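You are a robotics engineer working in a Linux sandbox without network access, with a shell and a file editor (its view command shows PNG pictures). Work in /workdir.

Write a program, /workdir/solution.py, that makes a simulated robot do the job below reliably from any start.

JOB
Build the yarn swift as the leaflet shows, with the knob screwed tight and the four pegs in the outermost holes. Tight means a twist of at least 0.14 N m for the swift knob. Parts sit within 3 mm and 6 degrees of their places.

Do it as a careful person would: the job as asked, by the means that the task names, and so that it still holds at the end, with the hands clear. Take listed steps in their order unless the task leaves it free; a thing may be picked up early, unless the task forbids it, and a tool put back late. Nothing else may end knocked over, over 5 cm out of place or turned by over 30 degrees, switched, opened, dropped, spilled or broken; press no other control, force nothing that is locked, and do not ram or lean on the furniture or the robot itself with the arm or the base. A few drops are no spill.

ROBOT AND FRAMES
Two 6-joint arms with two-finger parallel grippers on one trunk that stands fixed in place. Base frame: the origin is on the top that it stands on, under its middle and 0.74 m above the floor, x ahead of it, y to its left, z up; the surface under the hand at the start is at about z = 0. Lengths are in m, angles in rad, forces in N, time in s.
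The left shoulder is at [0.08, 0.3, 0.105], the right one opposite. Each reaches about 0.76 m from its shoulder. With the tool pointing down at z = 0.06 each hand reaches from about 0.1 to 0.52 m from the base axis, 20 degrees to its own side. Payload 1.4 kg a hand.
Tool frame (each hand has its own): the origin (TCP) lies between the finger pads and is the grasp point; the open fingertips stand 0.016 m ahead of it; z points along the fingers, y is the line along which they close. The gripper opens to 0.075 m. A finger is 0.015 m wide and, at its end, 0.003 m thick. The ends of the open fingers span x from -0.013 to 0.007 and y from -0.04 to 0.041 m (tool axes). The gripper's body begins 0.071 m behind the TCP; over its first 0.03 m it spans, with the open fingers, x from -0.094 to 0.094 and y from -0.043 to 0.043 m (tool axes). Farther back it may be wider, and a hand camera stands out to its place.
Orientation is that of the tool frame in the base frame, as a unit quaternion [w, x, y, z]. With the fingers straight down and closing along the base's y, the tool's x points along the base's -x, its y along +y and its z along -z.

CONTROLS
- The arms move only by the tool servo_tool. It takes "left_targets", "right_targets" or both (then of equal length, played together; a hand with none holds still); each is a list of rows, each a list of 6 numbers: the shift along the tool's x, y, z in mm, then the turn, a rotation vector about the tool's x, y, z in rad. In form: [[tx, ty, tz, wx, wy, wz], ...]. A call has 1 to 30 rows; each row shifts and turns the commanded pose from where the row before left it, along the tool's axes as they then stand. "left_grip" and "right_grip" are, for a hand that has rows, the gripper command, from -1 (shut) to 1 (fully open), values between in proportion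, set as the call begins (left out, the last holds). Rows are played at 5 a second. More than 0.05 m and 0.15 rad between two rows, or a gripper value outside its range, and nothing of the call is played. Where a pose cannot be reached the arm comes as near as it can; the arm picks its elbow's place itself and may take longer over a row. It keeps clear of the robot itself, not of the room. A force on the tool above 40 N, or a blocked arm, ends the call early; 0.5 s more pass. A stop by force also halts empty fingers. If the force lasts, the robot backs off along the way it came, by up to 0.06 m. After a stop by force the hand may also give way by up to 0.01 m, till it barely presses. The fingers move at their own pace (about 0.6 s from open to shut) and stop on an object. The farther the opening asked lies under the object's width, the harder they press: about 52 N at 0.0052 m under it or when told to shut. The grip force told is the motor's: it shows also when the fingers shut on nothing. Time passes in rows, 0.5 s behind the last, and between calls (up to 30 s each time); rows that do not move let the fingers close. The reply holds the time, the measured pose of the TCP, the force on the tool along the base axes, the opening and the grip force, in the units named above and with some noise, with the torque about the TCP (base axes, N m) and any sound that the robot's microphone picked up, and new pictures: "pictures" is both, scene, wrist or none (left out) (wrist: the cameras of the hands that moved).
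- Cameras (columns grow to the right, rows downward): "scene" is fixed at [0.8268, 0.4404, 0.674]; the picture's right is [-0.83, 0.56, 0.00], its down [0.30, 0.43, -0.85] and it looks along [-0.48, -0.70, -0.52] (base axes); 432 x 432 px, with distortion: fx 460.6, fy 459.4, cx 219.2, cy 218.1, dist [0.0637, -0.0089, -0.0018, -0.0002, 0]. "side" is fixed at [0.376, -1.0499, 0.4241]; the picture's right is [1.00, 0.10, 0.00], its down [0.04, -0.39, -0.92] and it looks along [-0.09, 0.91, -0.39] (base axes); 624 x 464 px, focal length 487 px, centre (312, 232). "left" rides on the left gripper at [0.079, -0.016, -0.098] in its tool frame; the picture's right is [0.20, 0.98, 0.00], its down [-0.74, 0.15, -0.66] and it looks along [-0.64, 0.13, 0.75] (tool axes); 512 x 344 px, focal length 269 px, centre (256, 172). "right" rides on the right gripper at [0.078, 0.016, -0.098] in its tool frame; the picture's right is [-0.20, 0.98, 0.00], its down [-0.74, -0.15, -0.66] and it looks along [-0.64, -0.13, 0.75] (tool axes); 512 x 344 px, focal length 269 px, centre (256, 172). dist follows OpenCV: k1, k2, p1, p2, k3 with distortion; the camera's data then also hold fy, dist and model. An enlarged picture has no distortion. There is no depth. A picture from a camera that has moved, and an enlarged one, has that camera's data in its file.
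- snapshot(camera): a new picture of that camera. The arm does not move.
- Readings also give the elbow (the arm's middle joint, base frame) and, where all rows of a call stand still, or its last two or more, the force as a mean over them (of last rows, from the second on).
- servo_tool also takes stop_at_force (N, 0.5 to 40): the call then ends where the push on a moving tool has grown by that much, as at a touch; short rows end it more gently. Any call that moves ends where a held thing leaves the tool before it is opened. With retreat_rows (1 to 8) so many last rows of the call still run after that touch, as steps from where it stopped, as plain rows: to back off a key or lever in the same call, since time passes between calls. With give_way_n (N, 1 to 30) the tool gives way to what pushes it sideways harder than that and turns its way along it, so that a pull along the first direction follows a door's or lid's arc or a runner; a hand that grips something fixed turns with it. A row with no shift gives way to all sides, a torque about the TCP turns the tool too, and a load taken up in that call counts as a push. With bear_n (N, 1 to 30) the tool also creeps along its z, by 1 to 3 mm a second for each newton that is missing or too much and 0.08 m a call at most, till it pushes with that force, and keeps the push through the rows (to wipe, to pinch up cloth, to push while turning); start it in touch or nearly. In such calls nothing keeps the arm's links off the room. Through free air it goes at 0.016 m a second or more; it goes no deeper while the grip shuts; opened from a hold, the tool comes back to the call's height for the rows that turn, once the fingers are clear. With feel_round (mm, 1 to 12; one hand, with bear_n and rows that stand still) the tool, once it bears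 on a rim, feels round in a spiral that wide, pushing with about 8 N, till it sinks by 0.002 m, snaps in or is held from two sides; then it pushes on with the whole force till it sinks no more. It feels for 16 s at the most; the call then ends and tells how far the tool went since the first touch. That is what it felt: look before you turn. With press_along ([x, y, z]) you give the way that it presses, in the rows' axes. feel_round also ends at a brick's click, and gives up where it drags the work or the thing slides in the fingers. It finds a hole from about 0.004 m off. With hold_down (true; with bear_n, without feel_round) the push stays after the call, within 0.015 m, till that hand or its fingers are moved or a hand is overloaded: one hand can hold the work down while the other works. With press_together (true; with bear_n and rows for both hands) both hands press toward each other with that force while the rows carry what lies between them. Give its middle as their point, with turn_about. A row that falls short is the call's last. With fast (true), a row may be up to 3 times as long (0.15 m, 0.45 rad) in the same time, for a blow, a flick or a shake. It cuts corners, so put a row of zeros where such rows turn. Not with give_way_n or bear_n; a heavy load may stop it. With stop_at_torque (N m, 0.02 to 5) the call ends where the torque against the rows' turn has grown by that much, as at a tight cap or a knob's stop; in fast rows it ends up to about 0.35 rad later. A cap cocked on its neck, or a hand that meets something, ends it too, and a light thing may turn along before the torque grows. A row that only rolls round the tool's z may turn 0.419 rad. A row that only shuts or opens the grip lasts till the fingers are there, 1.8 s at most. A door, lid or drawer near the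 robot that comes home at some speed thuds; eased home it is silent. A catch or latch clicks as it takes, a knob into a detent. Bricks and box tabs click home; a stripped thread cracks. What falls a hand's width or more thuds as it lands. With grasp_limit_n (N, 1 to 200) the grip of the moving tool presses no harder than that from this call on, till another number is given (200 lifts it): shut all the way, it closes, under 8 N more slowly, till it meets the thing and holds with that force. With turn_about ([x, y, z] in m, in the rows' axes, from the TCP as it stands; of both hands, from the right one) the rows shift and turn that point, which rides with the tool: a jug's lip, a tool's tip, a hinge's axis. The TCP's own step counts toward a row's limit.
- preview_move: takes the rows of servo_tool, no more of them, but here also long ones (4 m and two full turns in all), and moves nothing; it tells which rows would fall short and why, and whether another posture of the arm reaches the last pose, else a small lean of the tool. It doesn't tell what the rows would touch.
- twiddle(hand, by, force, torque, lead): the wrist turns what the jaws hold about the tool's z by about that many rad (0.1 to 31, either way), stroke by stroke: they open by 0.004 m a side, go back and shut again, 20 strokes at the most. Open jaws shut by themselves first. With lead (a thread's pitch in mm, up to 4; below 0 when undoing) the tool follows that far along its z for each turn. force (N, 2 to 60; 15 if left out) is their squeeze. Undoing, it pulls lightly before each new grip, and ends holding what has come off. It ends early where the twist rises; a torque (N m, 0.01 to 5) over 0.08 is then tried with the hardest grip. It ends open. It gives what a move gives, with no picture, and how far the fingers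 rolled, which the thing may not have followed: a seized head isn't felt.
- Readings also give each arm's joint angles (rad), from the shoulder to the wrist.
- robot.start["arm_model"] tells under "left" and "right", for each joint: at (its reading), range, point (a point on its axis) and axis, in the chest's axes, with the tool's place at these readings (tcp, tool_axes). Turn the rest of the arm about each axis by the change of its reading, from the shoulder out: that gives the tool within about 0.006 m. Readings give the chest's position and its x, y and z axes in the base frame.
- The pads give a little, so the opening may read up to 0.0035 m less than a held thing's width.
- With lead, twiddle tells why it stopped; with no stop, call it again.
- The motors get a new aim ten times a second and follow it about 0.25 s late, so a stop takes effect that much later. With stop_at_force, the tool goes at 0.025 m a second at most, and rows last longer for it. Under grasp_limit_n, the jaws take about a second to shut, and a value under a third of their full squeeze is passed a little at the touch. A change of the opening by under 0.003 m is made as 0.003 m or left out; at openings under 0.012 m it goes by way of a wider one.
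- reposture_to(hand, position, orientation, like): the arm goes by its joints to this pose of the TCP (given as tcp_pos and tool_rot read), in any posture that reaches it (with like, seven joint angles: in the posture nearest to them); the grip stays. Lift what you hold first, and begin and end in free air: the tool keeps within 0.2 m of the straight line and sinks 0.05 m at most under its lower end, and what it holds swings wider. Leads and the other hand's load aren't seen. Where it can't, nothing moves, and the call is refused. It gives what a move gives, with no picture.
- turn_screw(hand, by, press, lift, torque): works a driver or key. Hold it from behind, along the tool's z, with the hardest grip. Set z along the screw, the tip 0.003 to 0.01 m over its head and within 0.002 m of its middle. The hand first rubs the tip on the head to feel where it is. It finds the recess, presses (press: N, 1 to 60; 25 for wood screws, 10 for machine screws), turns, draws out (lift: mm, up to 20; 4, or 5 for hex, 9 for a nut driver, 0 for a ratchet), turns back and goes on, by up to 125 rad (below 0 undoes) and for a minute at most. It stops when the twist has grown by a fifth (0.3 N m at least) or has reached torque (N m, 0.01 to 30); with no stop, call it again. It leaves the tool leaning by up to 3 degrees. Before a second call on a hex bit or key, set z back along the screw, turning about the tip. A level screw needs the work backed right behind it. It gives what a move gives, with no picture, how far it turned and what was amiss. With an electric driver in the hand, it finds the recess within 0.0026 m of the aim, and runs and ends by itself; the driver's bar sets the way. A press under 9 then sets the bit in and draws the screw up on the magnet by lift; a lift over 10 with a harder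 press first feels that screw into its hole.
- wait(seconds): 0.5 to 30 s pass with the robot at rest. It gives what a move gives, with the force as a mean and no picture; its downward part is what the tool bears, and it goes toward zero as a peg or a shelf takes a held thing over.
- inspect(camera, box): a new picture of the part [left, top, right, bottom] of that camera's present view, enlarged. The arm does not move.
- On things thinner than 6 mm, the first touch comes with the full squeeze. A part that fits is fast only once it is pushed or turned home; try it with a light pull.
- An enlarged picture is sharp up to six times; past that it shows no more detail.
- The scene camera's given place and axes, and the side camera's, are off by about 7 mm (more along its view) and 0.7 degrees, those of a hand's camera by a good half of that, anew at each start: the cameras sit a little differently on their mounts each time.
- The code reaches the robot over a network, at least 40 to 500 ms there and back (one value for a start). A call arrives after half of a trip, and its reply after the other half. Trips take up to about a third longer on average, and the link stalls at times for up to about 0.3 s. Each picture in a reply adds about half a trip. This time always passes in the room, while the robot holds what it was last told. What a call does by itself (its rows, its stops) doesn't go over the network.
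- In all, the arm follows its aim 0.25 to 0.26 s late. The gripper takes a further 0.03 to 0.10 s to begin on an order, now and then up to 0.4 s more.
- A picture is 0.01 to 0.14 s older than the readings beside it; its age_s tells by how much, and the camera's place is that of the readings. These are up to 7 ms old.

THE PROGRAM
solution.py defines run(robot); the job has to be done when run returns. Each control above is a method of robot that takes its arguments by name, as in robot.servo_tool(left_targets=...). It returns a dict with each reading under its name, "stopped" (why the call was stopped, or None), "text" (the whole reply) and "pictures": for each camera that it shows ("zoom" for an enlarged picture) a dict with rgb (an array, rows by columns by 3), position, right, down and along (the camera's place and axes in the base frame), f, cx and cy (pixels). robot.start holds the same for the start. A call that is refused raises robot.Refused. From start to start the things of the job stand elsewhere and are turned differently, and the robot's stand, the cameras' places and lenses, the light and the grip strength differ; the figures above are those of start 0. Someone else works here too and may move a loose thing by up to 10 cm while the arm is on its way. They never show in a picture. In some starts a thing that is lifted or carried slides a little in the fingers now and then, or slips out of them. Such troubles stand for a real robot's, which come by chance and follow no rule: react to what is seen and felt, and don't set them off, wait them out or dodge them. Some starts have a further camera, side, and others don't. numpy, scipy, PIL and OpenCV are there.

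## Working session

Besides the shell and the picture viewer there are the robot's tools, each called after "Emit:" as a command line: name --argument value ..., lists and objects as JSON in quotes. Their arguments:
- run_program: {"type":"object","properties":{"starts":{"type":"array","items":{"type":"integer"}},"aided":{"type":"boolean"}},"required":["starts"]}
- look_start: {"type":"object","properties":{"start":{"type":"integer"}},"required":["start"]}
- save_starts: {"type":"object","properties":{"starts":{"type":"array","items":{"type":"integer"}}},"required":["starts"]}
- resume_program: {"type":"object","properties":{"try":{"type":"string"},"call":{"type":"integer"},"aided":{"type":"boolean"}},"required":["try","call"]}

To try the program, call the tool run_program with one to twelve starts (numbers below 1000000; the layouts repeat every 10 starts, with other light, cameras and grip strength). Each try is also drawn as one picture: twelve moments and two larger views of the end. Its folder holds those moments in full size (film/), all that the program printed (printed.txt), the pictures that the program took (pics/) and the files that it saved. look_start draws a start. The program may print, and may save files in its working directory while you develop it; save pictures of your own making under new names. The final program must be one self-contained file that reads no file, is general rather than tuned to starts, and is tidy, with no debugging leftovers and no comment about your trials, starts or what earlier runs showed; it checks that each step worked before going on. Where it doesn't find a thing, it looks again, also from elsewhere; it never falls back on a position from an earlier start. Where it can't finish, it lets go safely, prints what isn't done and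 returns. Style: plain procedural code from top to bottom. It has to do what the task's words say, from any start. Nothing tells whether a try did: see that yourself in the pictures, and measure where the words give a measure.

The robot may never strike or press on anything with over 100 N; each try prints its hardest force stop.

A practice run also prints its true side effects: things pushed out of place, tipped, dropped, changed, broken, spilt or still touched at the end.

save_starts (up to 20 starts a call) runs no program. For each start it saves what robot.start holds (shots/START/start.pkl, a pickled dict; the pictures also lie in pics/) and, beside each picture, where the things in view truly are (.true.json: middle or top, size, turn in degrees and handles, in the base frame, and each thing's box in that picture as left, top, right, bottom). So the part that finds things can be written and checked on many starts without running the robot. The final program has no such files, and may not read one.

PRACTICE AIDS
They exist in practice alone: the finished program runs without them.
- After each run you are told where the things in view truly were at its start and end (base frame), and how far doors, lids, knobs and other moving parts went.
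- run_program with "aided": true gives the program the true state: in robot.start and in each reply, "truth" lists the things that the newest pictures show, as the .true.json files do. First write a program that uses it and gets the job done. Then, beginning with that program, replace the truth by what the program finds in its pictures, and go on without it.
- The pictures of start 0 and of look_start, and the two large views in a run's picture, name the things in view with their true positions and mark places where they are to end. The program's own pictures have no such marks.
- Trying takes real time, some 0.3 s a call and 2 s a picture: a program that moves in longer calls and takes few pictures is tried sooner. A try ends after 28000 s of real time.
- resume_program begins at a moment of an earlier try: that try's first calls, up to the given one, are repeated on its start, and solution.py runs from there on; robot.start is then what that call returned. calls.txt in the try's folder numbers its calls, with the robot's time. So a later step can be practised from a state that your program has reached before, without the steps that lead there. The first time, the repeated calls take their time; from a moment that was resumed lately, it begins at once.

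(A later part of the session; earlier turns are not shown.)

```bash
cd /workdir && cat src/a_base.py src/b_shapes.py src/c_edges.py
```

```text
"""Builds the yarn swift with one arm, guided by that hand's camera.

A model of the kit is fitted to the edges in every picture. That tells where the hand truly is, where the
parts lie and how a held part sits in the fingers; the moves are then corrected for the joints' play.
"""
from copy import copy
from itertools import product
from types import SimpleNamespace

import cv2
import numpy as np
from scipy.linalg import eigh
from scipy.optimize import least_squares
from scipy.spatial.transform import Rotation

UP = np.array([0.0, 0.0, 1.0])
MM = 0.001
DEG = np.pi / 180


class Setback(Exception):
    """Something that ends the present try at a step."""


# ---------------------------------------------------------------- poses

def turn(vector):
    return cv2.Rodrigues(np.array(vector, float))[0]


def turn_vector(rotation):
    return Rotation.from_matrix(rotation).as_rotvec()


def pose(rotation, position):
    frame = np.eye(4)
    frame[:3, :3], frame[:3, 3] = rotation, position
    return frame


def flat(x, y, z, yaw=0.0):
    return pose(turn(UP * yaw), [x, y, z])


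def raised(frame, height):
    return pose(frame[:3, :3], frame[:3, 3] + UP * height)


def inverse(frame):
    return pose(frame[:3, :3].T, -frame[:3, :3].T @ frame[:3, 3])


def place(frame, points):
    return np.asarray(points, float) @ frame[:3, :3].T + frame[:3, 3]


def nudge(frame, step):
    """The frame shifted and turned by six numbers along its own axes."""
    return frame @ pose(turn(step[3:]), step[:3])


def step_between(first, second):
    """The six numbers that nudge the first frame onto the second."""
    gap = inverse(first) @ second
    return np.r_[gap[:3, 3], turn_vector(gap[:3, :3])]


def distance(first, second):
    return np.linalg.norm(first[:3, 3] - second[:3, 3])


def six(*values):
    """Three lengths in mm and three angles in degrees, as metres and radians."""
    return np.array(values) * np.repeat([MM, DEG], 3)


def yaw_of(frame):
    return np.arctan2(frame[1, 0], frame[0, 0])


def tilt_of(frame):
    return np.arccos(np.clip(frame[2, 2], -1, 1))


def wrap(angle, period=2 * np.pi):
    return (angle + period / 2) % period - period / 2


def unit(vectors):
    return vectors / np.maximum(np.linalg.norm(vectors, axis=-1, keepdims=True), 1e-12)


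# ---------------------------------------------------------------- the shapes of the kit and the fingers (in mm)

# What things are made of, and how that looks beside the mat: log red/green, log green/blue, log brightness.
MAT, RED, YELLOW, PALE, WHITE, GLOSSY, PURPLE, TABLE, FINGER = range(9)
LOOKS = np.array([[0, 0, 0], [0.43, 0.32, -0.2], [0.22, 0.32, 0.1], [0.14, 0.27, 0.05], [0, 0, 0.35], [0, 0, 0.3],
                  [0.25, -0.35, -0.3], [0.23, 0.29, -0.1], [0, 0, -0.9]])


def solid(low, high, stuff):
    """The convex body between two rings of corners: its planes, and points along its edges."""
    count = len(low)
    corners = np.vstack([low, high]) * MM
    ring, after = np.arange(count), (np.arange(count) + 1) % count
    faces = [corners[[i, j, count + j, count + i]] for i, j in zip(ring, after)] + [corners[:count], corners[count:]]
    middle = corners.mean(0)
    normals = unit(np.array([np.cross(face, np.roll(face, -1, 0)).sum(0) for face in faces]))
    centres = np.array([face.mean(0) for face in faces])
    normals *= np.sign(np.sum(normals * (centres - middle), 1))[:, None]
    edges = []
    for i, j in zip(ring, after):
        for a, b, left, right in ((j, count + j, i, j), (i, j, i, count), (count + i, count + j, i, count + 1)):
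            along = corners[b] - corners[a]
            pieces = int(np.linalg.norm(along) / (4 * MM)) + 1
            for share in (np.arange(pieces) + 0.5) / pieces:
                edges.append(np.r_[corners[a] + share * along, along / pieces, normals[left], normals[right], count > 8])
    return dict(normals=normals, offsets=np.sum(normals * centres, 1), middle=middle, stuff=stuff, corners=corners,
                radius=np.linalg.norm(corners - middle, axis=1).max(), edges=np.array(edges))


def slab(outline, width, stuff, y=0.0):
    """An outline of x and z, drawn out along y."""
    return solid(*[[(x, y + side * width / 2, z) for x, z in outline] for side in (-1, 1)], stuff)


def block(x0, x1, z0, z1, width, stuff, y=0.0):
    return slab([(x0, z0), (x1, z0), (x1, z1), (x0, z1)], width, stuff, y)


def circle(radius, z, count=24):
    angles = np.arange(count) * 2 * np.pi / count
    return np.c_[radius * np.cos(angles), radius * np.sin(angles), np.full(count, float(z))]


def lathe(profile, stuff):
    """A turned body from pairs of radius and height."""
    return [solid(circle(*low), circle(*high), stuff) for low, high in zip(profile, profile[1:]) if high[1] > low[1]]


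def bar(length, width, height, notch, notch_up, stuff):
    """A bar with a half-lap notch in its middle and a bevel at each end."""
    def level(z):
        return z if notch_up else height - z
    end, gap = length / 2, notch / 2
    outline = [(gap, 0), (end, 0), (end, height - 3), (end - 3, height), (gap, height)]
    halves = [slab([(side * x, level(z)) for x, z in outline], width, stuff) for side in (-1, 1)]
    return halves + [block(-gap, gap, level(0), level(height / 2 - 0.2), width, stuff)]


def shape(solids, holes=()):
    """Solids and holes (x, z, radius), with all their edge points in one table."""
    spokes = circle(1, 0, 12)
    rims = [np.c_[(spokes * radius + [x, 0, z]) * MM, np.cross(UP, spokes) * radius * MM / 2,
                  np.tile(UP, (12, 1)), -spokes, np.full(12, 2)] for x, z, radius in holes]
    table = np.vstack([body['edges'] for body in solids] + rims)
    corners = np.vstack([body['corners'] for body in solids])
    return dict(solids=solids, point=table[:, :3], tangent=table[:, 3:6], left=table[:, 6:9], right=table[:, 9:12],
                round=table[:, 12] == 1, rim=table[:, 12] == 2, size=np.ptp(corners, axis=0), stuff=solids[0]['stuff'])


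def finger(side):
    levels = [(16, -5.1, 6.1, 2.9), (-9, -25, 6.8, 6.4), (-53, -45, 8, 23), (-71, -45, 8, 23)]
    rings = [[(back, 0, z), (front, 0, z), (front, side * thick, z), (back, side * thick, z)]
             for z, back, front, thick in levels]
    return shape([solid(low, high, FINGER) for low, high in zip(rings, rings[1:])])


PEG_HOLES = [(side * x, 18, 4.9) for side in (-1, 1) for x in (110, 145, 180)]
SHAPES = {
    'foot': shape(bar(219.8, 35.75, 20, 37.3, True, RED) + lathe([(4, 10), (4, 61)], GLOSSY)),
    'cross foot': shape(bar(219.8, 35.75, 20, 37.3, False, RED), [(0, 20, 4.5)]),
    'spacer': shape(lathe([(21.9, 0), (21.9, 11.8)], WHITE), [(0, 12, 4.5)]),
    'lower arm': shape(bar(399.8, 29.85, 18, 31.4, True, YELLOW), PEG_HOLES + [(0, 8.8, 4.5)]),
    'upper arm': shape(bar(399.8, 29.85, 18, 31.4, False, YELLOW), PEG_HOLES + [(0, 18, 4.5)]),
    'knob': shape(lathe([(11, 0), (11, 5), (15.9, 7.8), (15.9, 17.5), (15, 20), (6, 23)], RED)),
    'peg': shape(lathe([(2.7, 0), (4.2, 1.5), (4.2, 16), (7.85, 16), (7.85, 73), (6.5, 78.5), (8.7, 83.6), (6.3, 90.7)], RED)
                 + lathe([(6.3, 90.7), (6, 91.6)], GLOSSY)),
    'rack': shape([block(-107.5, 107.5, 0, 18, 34, PALE)]),
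    'board': shape([block(-312.2, 312.2, 0, 8, 324.4, MAT)]
                   + [block(side * 320, side * 312.2, 0, 8.04, 340, PURPLE) for side in (-1, 1)]
                   + [block(-312.2, 312.2, 0, 8.04, 7.8, PURPLE, side * 166.1) for side in (-1, 1)]),
    'finger -': finger(-1),
    'finger +': finger(1),
}
ROUND = ('spacer', 'knob', 'peg')
ARMS = ('lower arm', 'upper arm')
TWINS = {'foot': 'cross foot', 'cross foot': 'foot', 'lower arm': 'upper arm', 'upper arm': 'lower arm'}
MAT_TOP = 8 * MM
BOLT_TOP = 61 * MM


# ---------------------------------------------------------------- fitting shapes to the edges in a picture
# A "body" is a shape with a pose in the camera's frame.

def project(picture, points):
    return points[..., :2] / np.maximum(points[..., 2:], 1e-3) * picture['f'] + [picture['cx'], picture['cy']] - 0.5


def rays_of(picture, pixels):
    pixels = np.asarray(pixels, float)
    return np.concatenate([(pixels + 0.5 - [picture['cx'], picture['cy']]) / picture['f'], np.ones(pixels.shape[:-1] + (1,))], -1)


def in_frame(picture, pixels):
    """Which pixels lie within the picture and above the gripper's body."""
    height, width = picture['rgb'].shape[:2]
    return (pixels > 5).all(-1) & (pixels < [width - 5, 0.82 * height]).all(-1)


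def cast(bodies, rays):
    """What each ray meets first: its depth, the body's number, the stuff and the normal."""
    depth, owner = np.full(len(rays), np.inf), np.full(len(rays), -1)
    stuff, normal = np.full(len(rays), TABLE), np.zeros((len(rays), 3))
    ways = unit(rays)
    for number, (form, frame) in enumerate(bodies):
        for body in form['solids']:
            middle = place(frame, body['middle'])
            near = np.flatnonzero(np.maximum(ways @ middle, 0) ** 2 >= middle @ middle - body['radius'] ** 2)
            if not len(near):
                continue
            normals = body['normals'] @ frame[:3, :3].T
            slope = rays[near] @ normals.T
            reach = (body['offsets'] + normals @ frame[:3, 3]) / np.where(np.abs(slope) < 1e-12, 1e-12, slope)
            entering = np.where(slope < 0, reach, -np.inf)
            face, enter = entering.argmax(1), entering.max(1)
            hit = (enter < np.where(slope >= 0, reach, np.inf).min(1)) & (enter > 0) & (enter < depth[near])
            index = near[hit]
            depth[index], owner[index], stuff[index], normal[index] = enter[hit], number, body['stuff'], normals[face[hit]]
    return depth, owner, stuff, normal


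def edges_in_view(picture, bodies, up):
    """The edge points that the picture should show, each with the change of look across it."""
    found = []
    for number, (form, frame) in enumerate(bodies):
        point = place(frame, form['point'])
        left, right = form['left'] @ frame[:3, :3].T, form['right'] @ frame[:3, :3].T
        faces_left, faces_right = np.sum(left * point, 1) < 0, np.sum(right * point, 1) < 0
        crease = faces_left & faces_right & (np.sum(left * right, 1) < 0.5)
        pixel = project(picture, point)
        keep = np.where(form['rim'], np.sum(left * unit(point), 1) < -0.3, (faces_left != faces_right) | crease)
        keep &= (point[:, 2] > 0.02) & (point[:, 2] < 0.6) & in_frame(picture, pixel)
        index = np.flatnonzero(keep)
        along = project(picture, point[index] + form['tangent'][index] @ frame[:3, :3].T) - pixel[index]
        across = unit(along)[:, ::-1] * [1, -1]
        inward = project(picture, point[index] + right[index] * MM) - pixel[index]
        across[form['rim'][index] & (np.sum(across * inward, 1) < 0)] *= -1
        found.append(dict(body=np.full(len(index), number), index=index, local=form['point'][index], point=point[index],
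                          pixel=pixel[index], across=across, length=np.linalg.norm(along, axis=1), rim=form['rim'][index],
                          round=form['round'][index], left=left[index], right=right[index]))
    edges = {key: np.concatenate([entry[key] for entry in found]) for key in found[0]}
    depth = cast(bodies, edges['point'] / edges['point'][:, 2:])[0]
    edges = subset(edges, depth > edges['point'][:, 2] - 0.7 * MM)
    count = len(edges['body'])
    beside = np.vstack([edges['pixel'] - 2 * edges['across'], edges['pixel'] + 2 * edges['across']])
    depth, owner, stuff, normal = [value.reshape(2, count, *value.shape[1:]) for value in cast(bodies, rays_of(picture, beside))]
    own = owner == edges['body']
    adjoining = own & (edges['round'] | (np.maximum(np.sum(normal * edges['left'], 2), np.sum(normal * edges['right'], 2)) > 0.65))
    behind = ~adjoining & (depth > edges['point'][:, 2] - 3 * MM)
    same_face = (stuff[0] == stuff[1]) & (np.sum(normal[0] * normal[1], 1) > 0.5)
    look = LOOKS[stuff]
    look[..., 2] -= np.where(owner < 0, 0, 0.45 * (1 - np.clip(normal @ up, 0, 1)) * (stuff != FINGER))
    edges['contrast'] = np.where(edges['rim'][:, None], [0, 0, -0.9], look[1] - look[0])
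    edges['stuff'] = stuff.T
    edges['either'] = (stuff == WHITE).any(0) & (stuff == MAT).any(0)
    plain = adjoining.any(0) & (adjoining | behind).all(0) & ~same_face
    plain &= np.linalg.norm(edges['contrast'], axis=1) > 0.15
    plain &= (stuff != GLOSSY).all(0) & ((stuff != TABLE).all(0) | (stuff == RED).any(0) | (stuff == FINGER).any(0))
    return subset(edges, np.where(edges['rim'], own.all(0) & same_face, plain) & (edges['length'] > 0.2))


def subset(table, choice):
    return {key: value[choice] for key, value in table.items()}


def look_of(rgb):
    logs = np.log(rgb + 6.0)
    return np.stack([logs[..., 0] - logs[..., 1], logs[..., 1] - logs[..., 2], np.log(rgb.mean(-1) + 6.0)], -1)


def sample(image, pixels):
    pixels = pixels.astype(np.float32)
    return cv2.remap(image, pixels[..., 0], pixels[..., 1], cv2.INTER_LINEAR, borderMode=cv2.BORDER_REPLICATE)


def agreement(edges, steps):
    """How well changes of look agree with those across the edges: 1 where they are the same."""
    wanted, steps = edges['contrast'] * [1, 1, 0.45], steps * [1, 1, 0.45]
    along = np.einsum('ijk,ik->ij', steps, unit(wanted))
    along = np.where(edges['either'][:, None], np.abs(along), along)
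    aside = np.sqrt(np.maximum(np.sum(steps ** 2, 2) - along ** 2, 0))
    return (along - 0.4 * aside) / np.maximum(np.linalg.norm(wanted, axis=1), 0.12)[:, None]


def edge_scores(picture, edges, reach):
    """How well the picture shows each edge at half-pixel steps across it, and the colours there."""
    offsets = np.arange(-2 * reach - 8, 2 * reach + 9) / 2
    pixels = edges['pixel'][:, None] + offsets[:, None] * edges['across'][:, None]
    sideways = edges['across'][:, None, ::-1] * [0.8, -0.8] * ~edges['rim'][:, None, None]
    image = picture['rgb'].astype(np.float32)
    colours = sum(sample(image, pixels + k * sideways) for k in (-1, 0, 1)) / 3
    look = look_of(colours)
    return agreement(edges, look[:, 11:-5] - look[:, 5:-11]), colours


def met_under(picture, edges, moves):
    """For each move of the edges, given in the camera's frame, the length of them that the picture shows."""
    look = look_of(cv2.GaussianBlur(picture['rgb'].astype(np.float32), (0, 0), 1))
    pixels = project(picture, np.einsum('mij,pj->pmi', moves[:, :3, :3], edges['point']) + moves[:, :3, 3])
    across = 2.5 * edges['across'][:, None]
    scores = agreement(edges, sample(look, pixels + across) - sample(look, pixels - across))
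    return np.minimum(edges['length'], 8) * np.where(edges['rim'], 2, 1) @ np.clip(scores, 0, 0.7)


def match_edges(picture, edges, reach):
    """For each edge up to three places across it where the picture shows such an edge, with their scores."""
    score, colours = edge_scores(picture, edges, reach)
    peak = np.zeros_like(score)
    inner = score[:, 1:-1]
    peak[:, 1:-1] = np.where((inner > score[:, :-2]) & (inner >= score[:, 2:]) & (inner > 0.2), inner, 0)
    best = np.argsort(-peak, 1)[:, :3]
    rows = np.arange(len(score))[:, None]
    window = colours[rows[..., None], best[..., None] + 8 + np.arange(-5, 6)]
    change = unit(window[:, :, -2:].mean(2) - window[:, :, :2].mean(2))
    slope = np.maximum(np.einsum('ijkc,ijc->ijk', np.diff(window, axis=2), change), 0) ** 2
    shift = slope @ (np.arange(10) - 4.5) / np.maximum(slope.sum(2), 1e-6)
    return (best + shift) / 2 - reach, np.minimum(peak[rows, best], 1)


def best_shift(picture, edges, reach):
    """The shift in the picture at which the most edges are met."""
    score = np.clip(edge_scores(picture, edges, reach)[0], 0, 1).astype(np.float32)
    score = cv2.blur(cv2.dilate(score, np.ones((1, 7))), (5, 1))
    grid = np.mgrid[-reach:reach + 1:2, -reach:reach + 1:2].reshape(2, -1).T
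    grid = grid[np.linalg.norm(grid, axis=1) <= reach]
    column = np.rint((edges['across'] @ grid.T + reach) * 2).astype(int)
    weight = np.minimum(edges['length'], 6) * np.where(edges['rim'], 2, 1)
    total = weight @ np.take_along_axis(score, column, 1)
    return grid[np.argmax(total * (1 - 0.1 * np.sum(grid ** 2, 1) / reach ** 2))]
```

```bash
cd /workdir && cat src/d_scene.py src/e_arm.py
```

```text
# ---------------------------------------------------------------- the scene: what is where
# Each thing has a pose on another thing (or in the room), the pose that was expected, and the doubt about that.

FIXED = six(0, 0, 0, 0, 0, 0)
LYING = six(1.2, 1.2, 0, 0, 0, 0.6)
ROUGH = six(8, 8, 0, 0, 0, 3)
READ = six(3, 3, 3, 0.7, 0.7, 0.7)
GRIPPED = six(2, 0.7, 2, 0.7, 2, 1)
SLIDES = np.array([pose(turn([0, angle * DEG, 0]), [x * MM, 0, z * MM])
                   for x, z, angle in product(np.arange(-12, 13, 1.5), np.arange(-4.5, 13, 1.5), range(-20, 21, 2))])


def thing(kind, frame, doubt, on=None):
    return SimpleNamespace(kind=kind, pose=frame, expected=frame, doubt=doubt, on=on, seen=0.0, support=1.0)


def off_the_mat(frame):
    return frame[2, 3] > MAT_TOP + 3 * MM or tilt_of(frame) > 1.5 * DEG


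def on_mat(frame):
    return flat(*frame[:2, 3], MAT_TOP, yaw_of(frame))


def lying(kind, frame, doubt=LYING):
    """A thing that rests in the room; unless it is flat on the mat, its height and tilt are in doubt too."""
    size = SHAPES[kind]['size']
    loose = doubt[0] * np.r_[1, 1, 1, 2 / np.maximum(size[1::-1], size[2]), 0]
    return thing(kind, frame, np.maximum(doubt, loose * off_the_mat(frame)))


def chain(scene, name):
    """The thing's name, and the names of all that it rests on."""
    return [name] + chain(scene, scene[name].on) if name else []


def where(scene, name):
    return where(scene, scene[name].on) @ scene[name].pose if name else np.eye(4)


def frames_in_camera(scene):
    room = inverse(where(scene, 'camera'))
    return {name: room @ where(scene, name) for name in scene}


def scene_edges(scene, picture, fingers):
    """The edges in view, with their thing's name: those of the fingers, or those that no finger adjoins."""
    frames = frames_in_camera(scene)
    names = [name for name in scene if scene[name].kind]
    edges = edges_in_view(picture, [(SHAPES[scene[name].kind], frames[name]) for name in names], where(scene, 'camera')[2, :3])
    edges['name'] = np.array(names)[edges['body']]
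    at_finger = edges['stuff'] == FINGER
    if fingers:
        edges['contrast'] = np.sign(edges['contrast'][:, 2:]) * [0.1, 0.2, 1.0]
        return subset(edges, ~at_finger.all(1) & (edges['local'][:, 2] > -50 * MM))
    return subset(edges, ~at_finger.any(1))


def fit(scene, picture, reaches, fingers=False):
    """A copy of the scene, moved within its doubts till its edges meet those in the picture."""
    scene = {name: copy(item) for name, item in scene.items()}
    for reach in reaches:
        edges = scene_edges(scene, picture, fingers)
        if not len(edges['name']):
            break
        offsets, scores = match_edges(picture, edges, reach)
        own = {name: edges['name'] == name for name in scene}
        rides = {name: sum(own[other] for other in scene if name in chain(scene, other)) - (name in chain(scene, 'camera'))
                 for name in scene if scene[name].doubt.any()}
        free = [name for name in rides if np.any(rides[name]) or name == 'hand']
        stiffness = 1 / np.maximum(np.concatenate([scene[name].doubt for name in free]), 1e-7) ** 2
        for scale in np.geomspace(reach / 1.5, reach / 6, 4):
            frames = frames_in_camera(scene)
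            point = np.zeros_like(edges['point'])
            for name in scene:
                point[own[name]] = place(frames[name], edges['local'][own[name]])
            misses = offsets - np.sum((project(picture, point) - edges['pixel']) * edges['across'], 1)[:, None]
            trust = scores / (1 + (misses / scale) ** 2) ** 2
            best = np.arange(len(trust)), trust.argmax(1)
            weight = trust[best] * np.minimum(edges['length'], 6) / 6 / max(scale, 1.2) ** 2
            pull = np.c_[edges['across'], -np.sum(edges['across'] * point[:, :2], 1) / point[:, 2]] * picture['f'] / point[:, 2:]
            slopes = np.hstack([np.c_[pull @ frames[name][:3, :3], np.cross(point - frames[name][:3, 3], pull) @ frames[name][:3, :3]]
                                * rides[name][:, None] for name in free])
            back = np.concatenate([step_between(scene[name].pose, scene[name].expected) for name in free])
            steps = np.linalg.solve(slopes.T @ (slopes * weight[:, None]) + np.diag(stiffness),
                                    slopes.T @ (weight * misses[best]) + stiffness * back)
            for name, step in zip(free, steps.reshape(-1, 6)):
                scene[name].pose = nudge(scene[name].pose, step)
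    return scene


def judge(scene, picture):
    """Notes for each thing, with all that is on it, how much edge should show, how much does, and that share in its
    worst direction. Edges in deep shade or behind the robot do not count. Returns the length met less that missed."""
    edges = scene_edges(scene, picture, False)
    met = np.zeros(len(edges['name']), bool)
    if len(met):
        offsets, scores = match_edges(picture, edges, 3)
        met = ((np.abs(offsets) < 1.3) & (scores > 0)).any(1)
        light = picture['rgb'].max(2)
        beside = edges['pixel'][:, None] + edges['across'][:, None] * [[-3], [3]]
        counts = met | (sample(light, beside).max(1) > 0.42 * np.percentile(light, 90))
        edges, met = subset(edges, counts), met[counts]
    frames = frames_in_camera(scene)
    for name, item in scene.items():
        choice = np.isin(edges['name'], [other for other in scene if name in chain(scene, other)])
        own = subset(edges, choice)
        pull = np.c_[own['across'], -np.sum(own['across'] * own['point'][:, :2], 1) / own['point'][:, 2]]
        pull = unit(pull @ frames[name][:3, :2]) * np.sqrt(own['length'])[:, None]
        found = pull[met[choice]]
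        item.shown, item.met = np.sum(pull ** 2), np.sum(found ** 2)
        item.seen = np.linalg.eigvalsh(pull.T @ pull)[0]
        item.support = eigh(found.T @ found + 2 * np.eye(2), pull.T @ pull + 3 * np.eye(2), eigvals_only=True)[0]
    return edges['length'] @ np.where(met, 1, -1)


def shifted_camera(scene, picture, reach):
    """A copy of the scene with the hand turned about its camera so that the most edges in the room are met."""
    edges = scene_edges(scene, picture, False)
    edges = subset(edges, np.array(['hand' not in chain(scene, name) for name in edges['name']], bool))
    across, down = best_shift(picture, edges, reach) / picture['f'] if len(edges['name']) else (0, 0)
    hand = copy(scene['hand'])
    hand.pose = nudge(where(scene, 'camera'), [0, 0, 0, down, -across, 0]) @ inverse(scene['camera'].pose)
    return {**scene, 'hand': hand}


def slid_load(scene, picture, name):
    """Copies of the scene with the held part slid between the fingers to where most of its edges are met."""
    edges, camera = scene_edges(scene, picture, False), scene['camera'].pose
    edges = subset(edges, edges['name'] == name)
    slides = SLIDES[SLIDES[:, 0, 0] == 1] if scene[name].kind in ROUND else SLIDES
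    if not len(edges['name']):
        return []
    met = met_under(picture, edges, inverse(camera) @ slides @ camera) * (1 - 10 * np.linalg.norm(slides[:, :3, 3], axis=1) * (scene[name].kind == 'peg'))
    return [{**scene, name: thing(scene[name].kind, slide @ scene[name].pose, GRIPPED, 'hand')} for slide in slides[np.argsort(met)[-4:]]]


def refit_pushed(scene, picture):
    """The scene, or a better fit in which the things in the room that are poorly met have been pushed a little."""
    pushed = [name for name, item in scene.items() if item.on is None and name not in ('hand', 'board')
              and item.shown > 100 and item.met < 0.65 * item.shown]
    if not pushed:
        return scene
    fitted = fit({**scene, **{name: lying(scene[name].kind, scene[name].pose, ROUGH) for name in pushed}}, picture, (16, 10, 5, 3))
    for name in pushed:
        fitted[name].doubt = scene[name].doubt
    return fitted if judge(fitted, picture) > judge(scene, picture) + 100 else scene


def follow_picture(scene, picture, held):
    """The best of several fits: from the expected view, from a shifted one, with things pushed and the held part slid."""
    fits = [fit(scene, picture, (10, 5, 3))]
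    shifted = shifted_camera(scene, picture, 24)
    if np.linalg.norm(step_between(shifted['hand'].pose, scene['hand'].pose)[3:]) * picture['f'] > 5:
        fits.append(fit(shifted, picture, (10, 5, 3)))
    best = refit_pushed(max(fits, key=lambda fitted: judge(fitted, picture)), picture)
    if held and best[held].support < (0.3 if scene[held].kind in ('knob', 'peg') else 0.7):
        fits = [best] + [fit(slid, picture, (5, 3)) for slid in slid_load(best, picture, held)]
        for fitted in fits[1:]:
            judge(fitted, picture)
        best = max(fits, key=lambda fitted: fitted[held].met / (fitted[held].shown + 50) + 0.1 * (fitted is fits[0]))
    return best


# ---------------------------------------------------------------- the arm
# The true joint angles are the readings plus the gears' backlash and a bias, which each picture renews. They
# trail the command by the friction's play and by a sag, which each free move renews.

JOINTS = [0, 1, 3, 4, 5, 6]
SHOULDER = 1
PLAY = np.array([0.009, 0.011, 0.012, 0.010, 0.0105, 0.011])
BACKLASH = np.array([0.0025, 0.0005, 0.0005, 0.002, 0.0013, 0.0012])
SCATTER = 0.002
DOWN = np.diag([-1.0, 1.0, -1.0])
STILL = [0.0] * 6
OPEN = 75 * MM


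def arm_of(start, hand):
    model = start['arm_model'][hand]
    chest = pose(np.eye(3), start['chest position'])
    points = place(chest, model['point'])[JOINTS]
    return SimpleNamespace(axes=unit(np.array(model['axis']))[JOINTS], points=points, base=points[0] * [1, 1, 0],
                           at=np.array(model['at'])[JOINTS], limits=np.array(model['range'])[JOINTS],
                           tool=chest @ pose(turn(turn_vector(np.array(model['tool_axes']).T)), model['tcp']))


def forward(arm, joints):
    """The tool's pose, and how each joint shifts and turns it."""
    frame, axes, points = np.eye(4), [], []
    for axis, point, angle in zip(arm.axes, arm.points, joints - arm.at):
        axes.append(frame[:3, :3] @ axis)
        points.append(place(frame, point))
        rotation = turn(axis * angle)
        frame = frame @ pose(rotation, point - rotation @ point)
    frame = frame @ arm.tool
    return frame, np.c_[np.cross(axes, frame[:3, 3] - np.array(points)), axes].T


def tool_at(arm, joints):
    return forward(arm, joints)[0]


def bearing(arm, position):
    return np.arctan2(position[1] - arm.base[1], position[0] - arm.base[0])


def joints_for(arm, frame, joints=None):
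    """The joint angles for a tool pose, whatever their limits; not numbers where there are none."""
    if joints is None:
        azimuth = bearing(arm, frame[:3, 3])
        joints = np.array([azimuth, 0.2, 1.8, 1.1, 1.57, wrap(azimuth - yaw_of(frame) - np.pi)])
    for _ in range(20):
        reached, slopes = forward(arm, joints)
        error = np.r_[frame[:3, 3] - reached[:3, 3], turn_vector(frame[:3, :3] @ reached[:3, :3].T)]
        if np.abs(error).max() < 1e-6:
            return joints
        step = np.linalg.lstsq(slopes, error, rcond=1e-6)[0]
        joints = joints + step * min(1, 0.5 / np.abs(step).max())
    return np.full(6, np.nan)


def joint_room(job, joints):
    """How far the nearest joint is from its limit."""
    room = np.minimum(joints - job.bias - job.arm.limits[:, 0], job.arm.limits[:, 1] - joints + job.bias).min()
    return room if np.isfinite(room) else -1.0


def read_pose(reply, hand):
    w, x, y, z = reply[hand + '_tool_rot']
    return pose(Rotation.from_quat([x, y, z, w]).as_matrix(), reply[hand + '_tcp_pos'])


def camera_pose(picture):
    axes = np.array([picture['right'], picture['down'], picture['along']]).T
    return pose(turn(turn_vector(axes)), picture['position'])


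def note(job, reply):
    """Takes a reply's readings into the scene."""
    job.reply = reply
    read = joints_for(job.arm, read_pose(reply, job.hand), np.array(reply[job.hand + '_joint angles'])[JOINTS])
    job.joints = np.clip(job.joints, read - BACKLASH, read + BACKLASH)
    job.width = reply[job.hand + '_width']
    job.scene['hand'].pose = job.scene['hand'].expected = tool_at(job.arm, job.joints + job.bias)
    job.scene['finger -'].pose, job.scene['finger +'].pose = flat(0, -job.width / 2, 0), flat(0, job.width / 2, 0)


def servo(job, rows, opening=None, **options):
    if opening is not None:
        options[job.hand + '_grip'] = float(np.clip(2 * opening / OPEN - 1, -1, 1))
    note(job, job.robot.servo_tool(**{job.hand + '_targets': rows}, **options))
    if job.reply['stopped']:
        job.command = job.joints + job.sag


def anchor(job):
    """Commands the present pose outright, as the sum of all rows and stops drifts from where it is reckoned to be."""
    frame = tool_at(job.arm, job.joints)
    x, y, z, w = Rotation.from_matrix(frame[:3, :3]).as_quat()
    try:
        reply = job.robot.reposture_to(hand=job.hand, position=frame[:3, 3].tolist(), orientation=[w, x, y, z],
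                                       like=list(job.reply[job.hand + '_joint angles']))
    except job.robot.Refused:
        return
    job.command, job.sag = job.joints, np.zeros(6)
    note(job, reply)


def play(job, commands, **options):
    """Sends joint commands as rows, split where they are too long."""
    way = [job.command]
    for joints in commands:
        step = step_between(tool_at(job.arm, way[-1]), tool_at(job.arm, joints))
        way += list(np.linspace(way[-1], joints, int(max(np.linalg.norm(step[:3]) / 0.04, np.linalg.norm(step[3:]) / 0.14)) + 2)[1:])
    for first in range(0, len(way) - 1, 30):
        frames = [tool_at(job.arm, joints) for joints in way[first:first + 31]]
        job.command = way[first:first + 31][-1]
        servo(job, [(step_between(a, b) / np.repeat([MM, 1], 3)).tolist() for a, b in zip(frames, frames[1:])], **options)
        if job.reply['stopped']:
            raise Setback('the move was stopped: ' + str(job.reply['stopped']))


def follow(job, path, free=True, **options):
    """Goes through true joint angles, leading each joint by its play in the way that it has to go."""
    before, slack = job.joints + job.bias, job.command - job.joints - job.sag
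    commands, travelled = [], np.zeros(6)
    for joints in path:
        step = joints - before
        slack = np.where(step == 0, slack, np.clip(slack + 15 * step, -job.play, job.play))
        travelled = np.where(travelled * step >= 0, travelled + step, step)
        commands.append(np.clip(joints - job.bias + job.sag + slack, *(job.arm.limits + [0.01, -0.01]).T))
        before = joints
    play(job, commands + commands[-1:] * 4 * free, **options)
    if free:
        slack, way = job.command - job.joints - job.sag, np.sign(travelled) * (np.abs(travelled) > 0.003)
        surprise = slack - np.where(way, way * job.play, np.clip(slack, -1.2 * job.play, 1.2 * job.play))
        job.sag = job.sag + 0.25 * surprise
        job.play = np.clip(job.play + 0.1 * way * surprise * (np.abs(travelled) < 0.15), 0.5 * PLAY, 2 * PLAY)


def line(job, joints, goal, pace):
    """The joint angles along a straight way to the goal, in steps of the given length."""
    start = tool_at(job.arm, joints)
    step = step_between(start, goal)
    count = int(max(np.linalg.norm(step[:3]) / pace, np.linalg.norm(step[3:]) / 0.08)) + 1
    path = [joints]
    for share in np.arange(1, count + 1) / count:
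        path.append(joints_for(job.arm, nudge(start, step * share), path[-1]))
        if joint_room(job, path[-1]) < min(0, joint_room(job, joints)):
            return path[1:-1]
    return path[1:]


def sweep(job, first, last):
    """The joint angles between two postures, setting off and arriving gently."""
    slopes = [forward(job.arm, first + share * (last - first))[1] @ (last - first) for share in (0, 0.5, 1)]
    count = int(max(max(np.linalg.norm(slope[:3]) / 0.018, np.linalg.norm(slope[3:]) / 0.06) for slope in slopes)) + 2
    return [first + (last - first) * (1 - np.cos(np.pi * i / count)) / 2 for i in range(1, count + 1)]


def go_straight(job, goal, pace=8 * MM, **options):
    path = line(job, job.joints + job.bias, goal, pace)
    if not path:
        raise Setback('a pose is out of reach')
    follow(job, path, **options)


def slopes_at(job, point):
    """How each joint shifts a point of the tool and turns the tool."""
    frame, slopes = forward(job.arm, job.joints + job.bias)
    return np.vstack([slopes[:3] + np.cross(slopes[3:].T, frame[:3, :3] @ point).T, slopes[3:]])


def adjust(job, error, slopes):
    """Makes up for an error, given in tolerances, with no more joints than pay: each one lands with some scatter."""
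    options = []
    for used in product((0, 1), repeat=6):
        step = used * np.linalg.lstsq(slopes * used, error, rcond=1e-6)[0]
        cost = np.sum((error - slopes @ step) ** 2) + np.sum((slopes * used * SCATTER) ** 2) + 0.05 * sum(used)
        options.append((cost + 100 * step @ step, step))
    step = min(options[1:], key=lambda option: option[0])[1]
    rise = min(step[SHOULDER], 0) * np.eye(6)[SHOULDER]
    follow(job, [job.joints + job.bias + part for part in (rise, (rise + step) / 2, step)])


def dip(job, depth, point=(0, 0, 0)):
    """Lowers a point of the tool by the shoulder alone, as that keeps the aim."""
    step = np.eye(6)[SHOULDER] * -depth / slopes_at(job, point)[2, SHOULDER]
    follow(job, [job.joints + job.bias + step * share for share in (0.25, 0.5, 0.75, 1)], free=False)


def swivel(job, start, centre, angle, drop=0.0):
    """The joint angles that turn a tool pose about the upright through a point, as far as the wrist goes."""
    path = [job.joints + job.bias]
    for share in np.arange(1, 30) / 29:
        joints = joints_for(job.arm, flat(*centre[:2], -drop * share, angle * share) @ flat(*-centre[:2], 0) @ start, path[-1])
        if joint_room(job, joints) < min(0.1, joint_room(job, path[-1])):
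            break
        path.append(joints)
    return path


def set_fingers(job, opening, **options):
    servo(job, [STILL] * 3, opening, **options)
```

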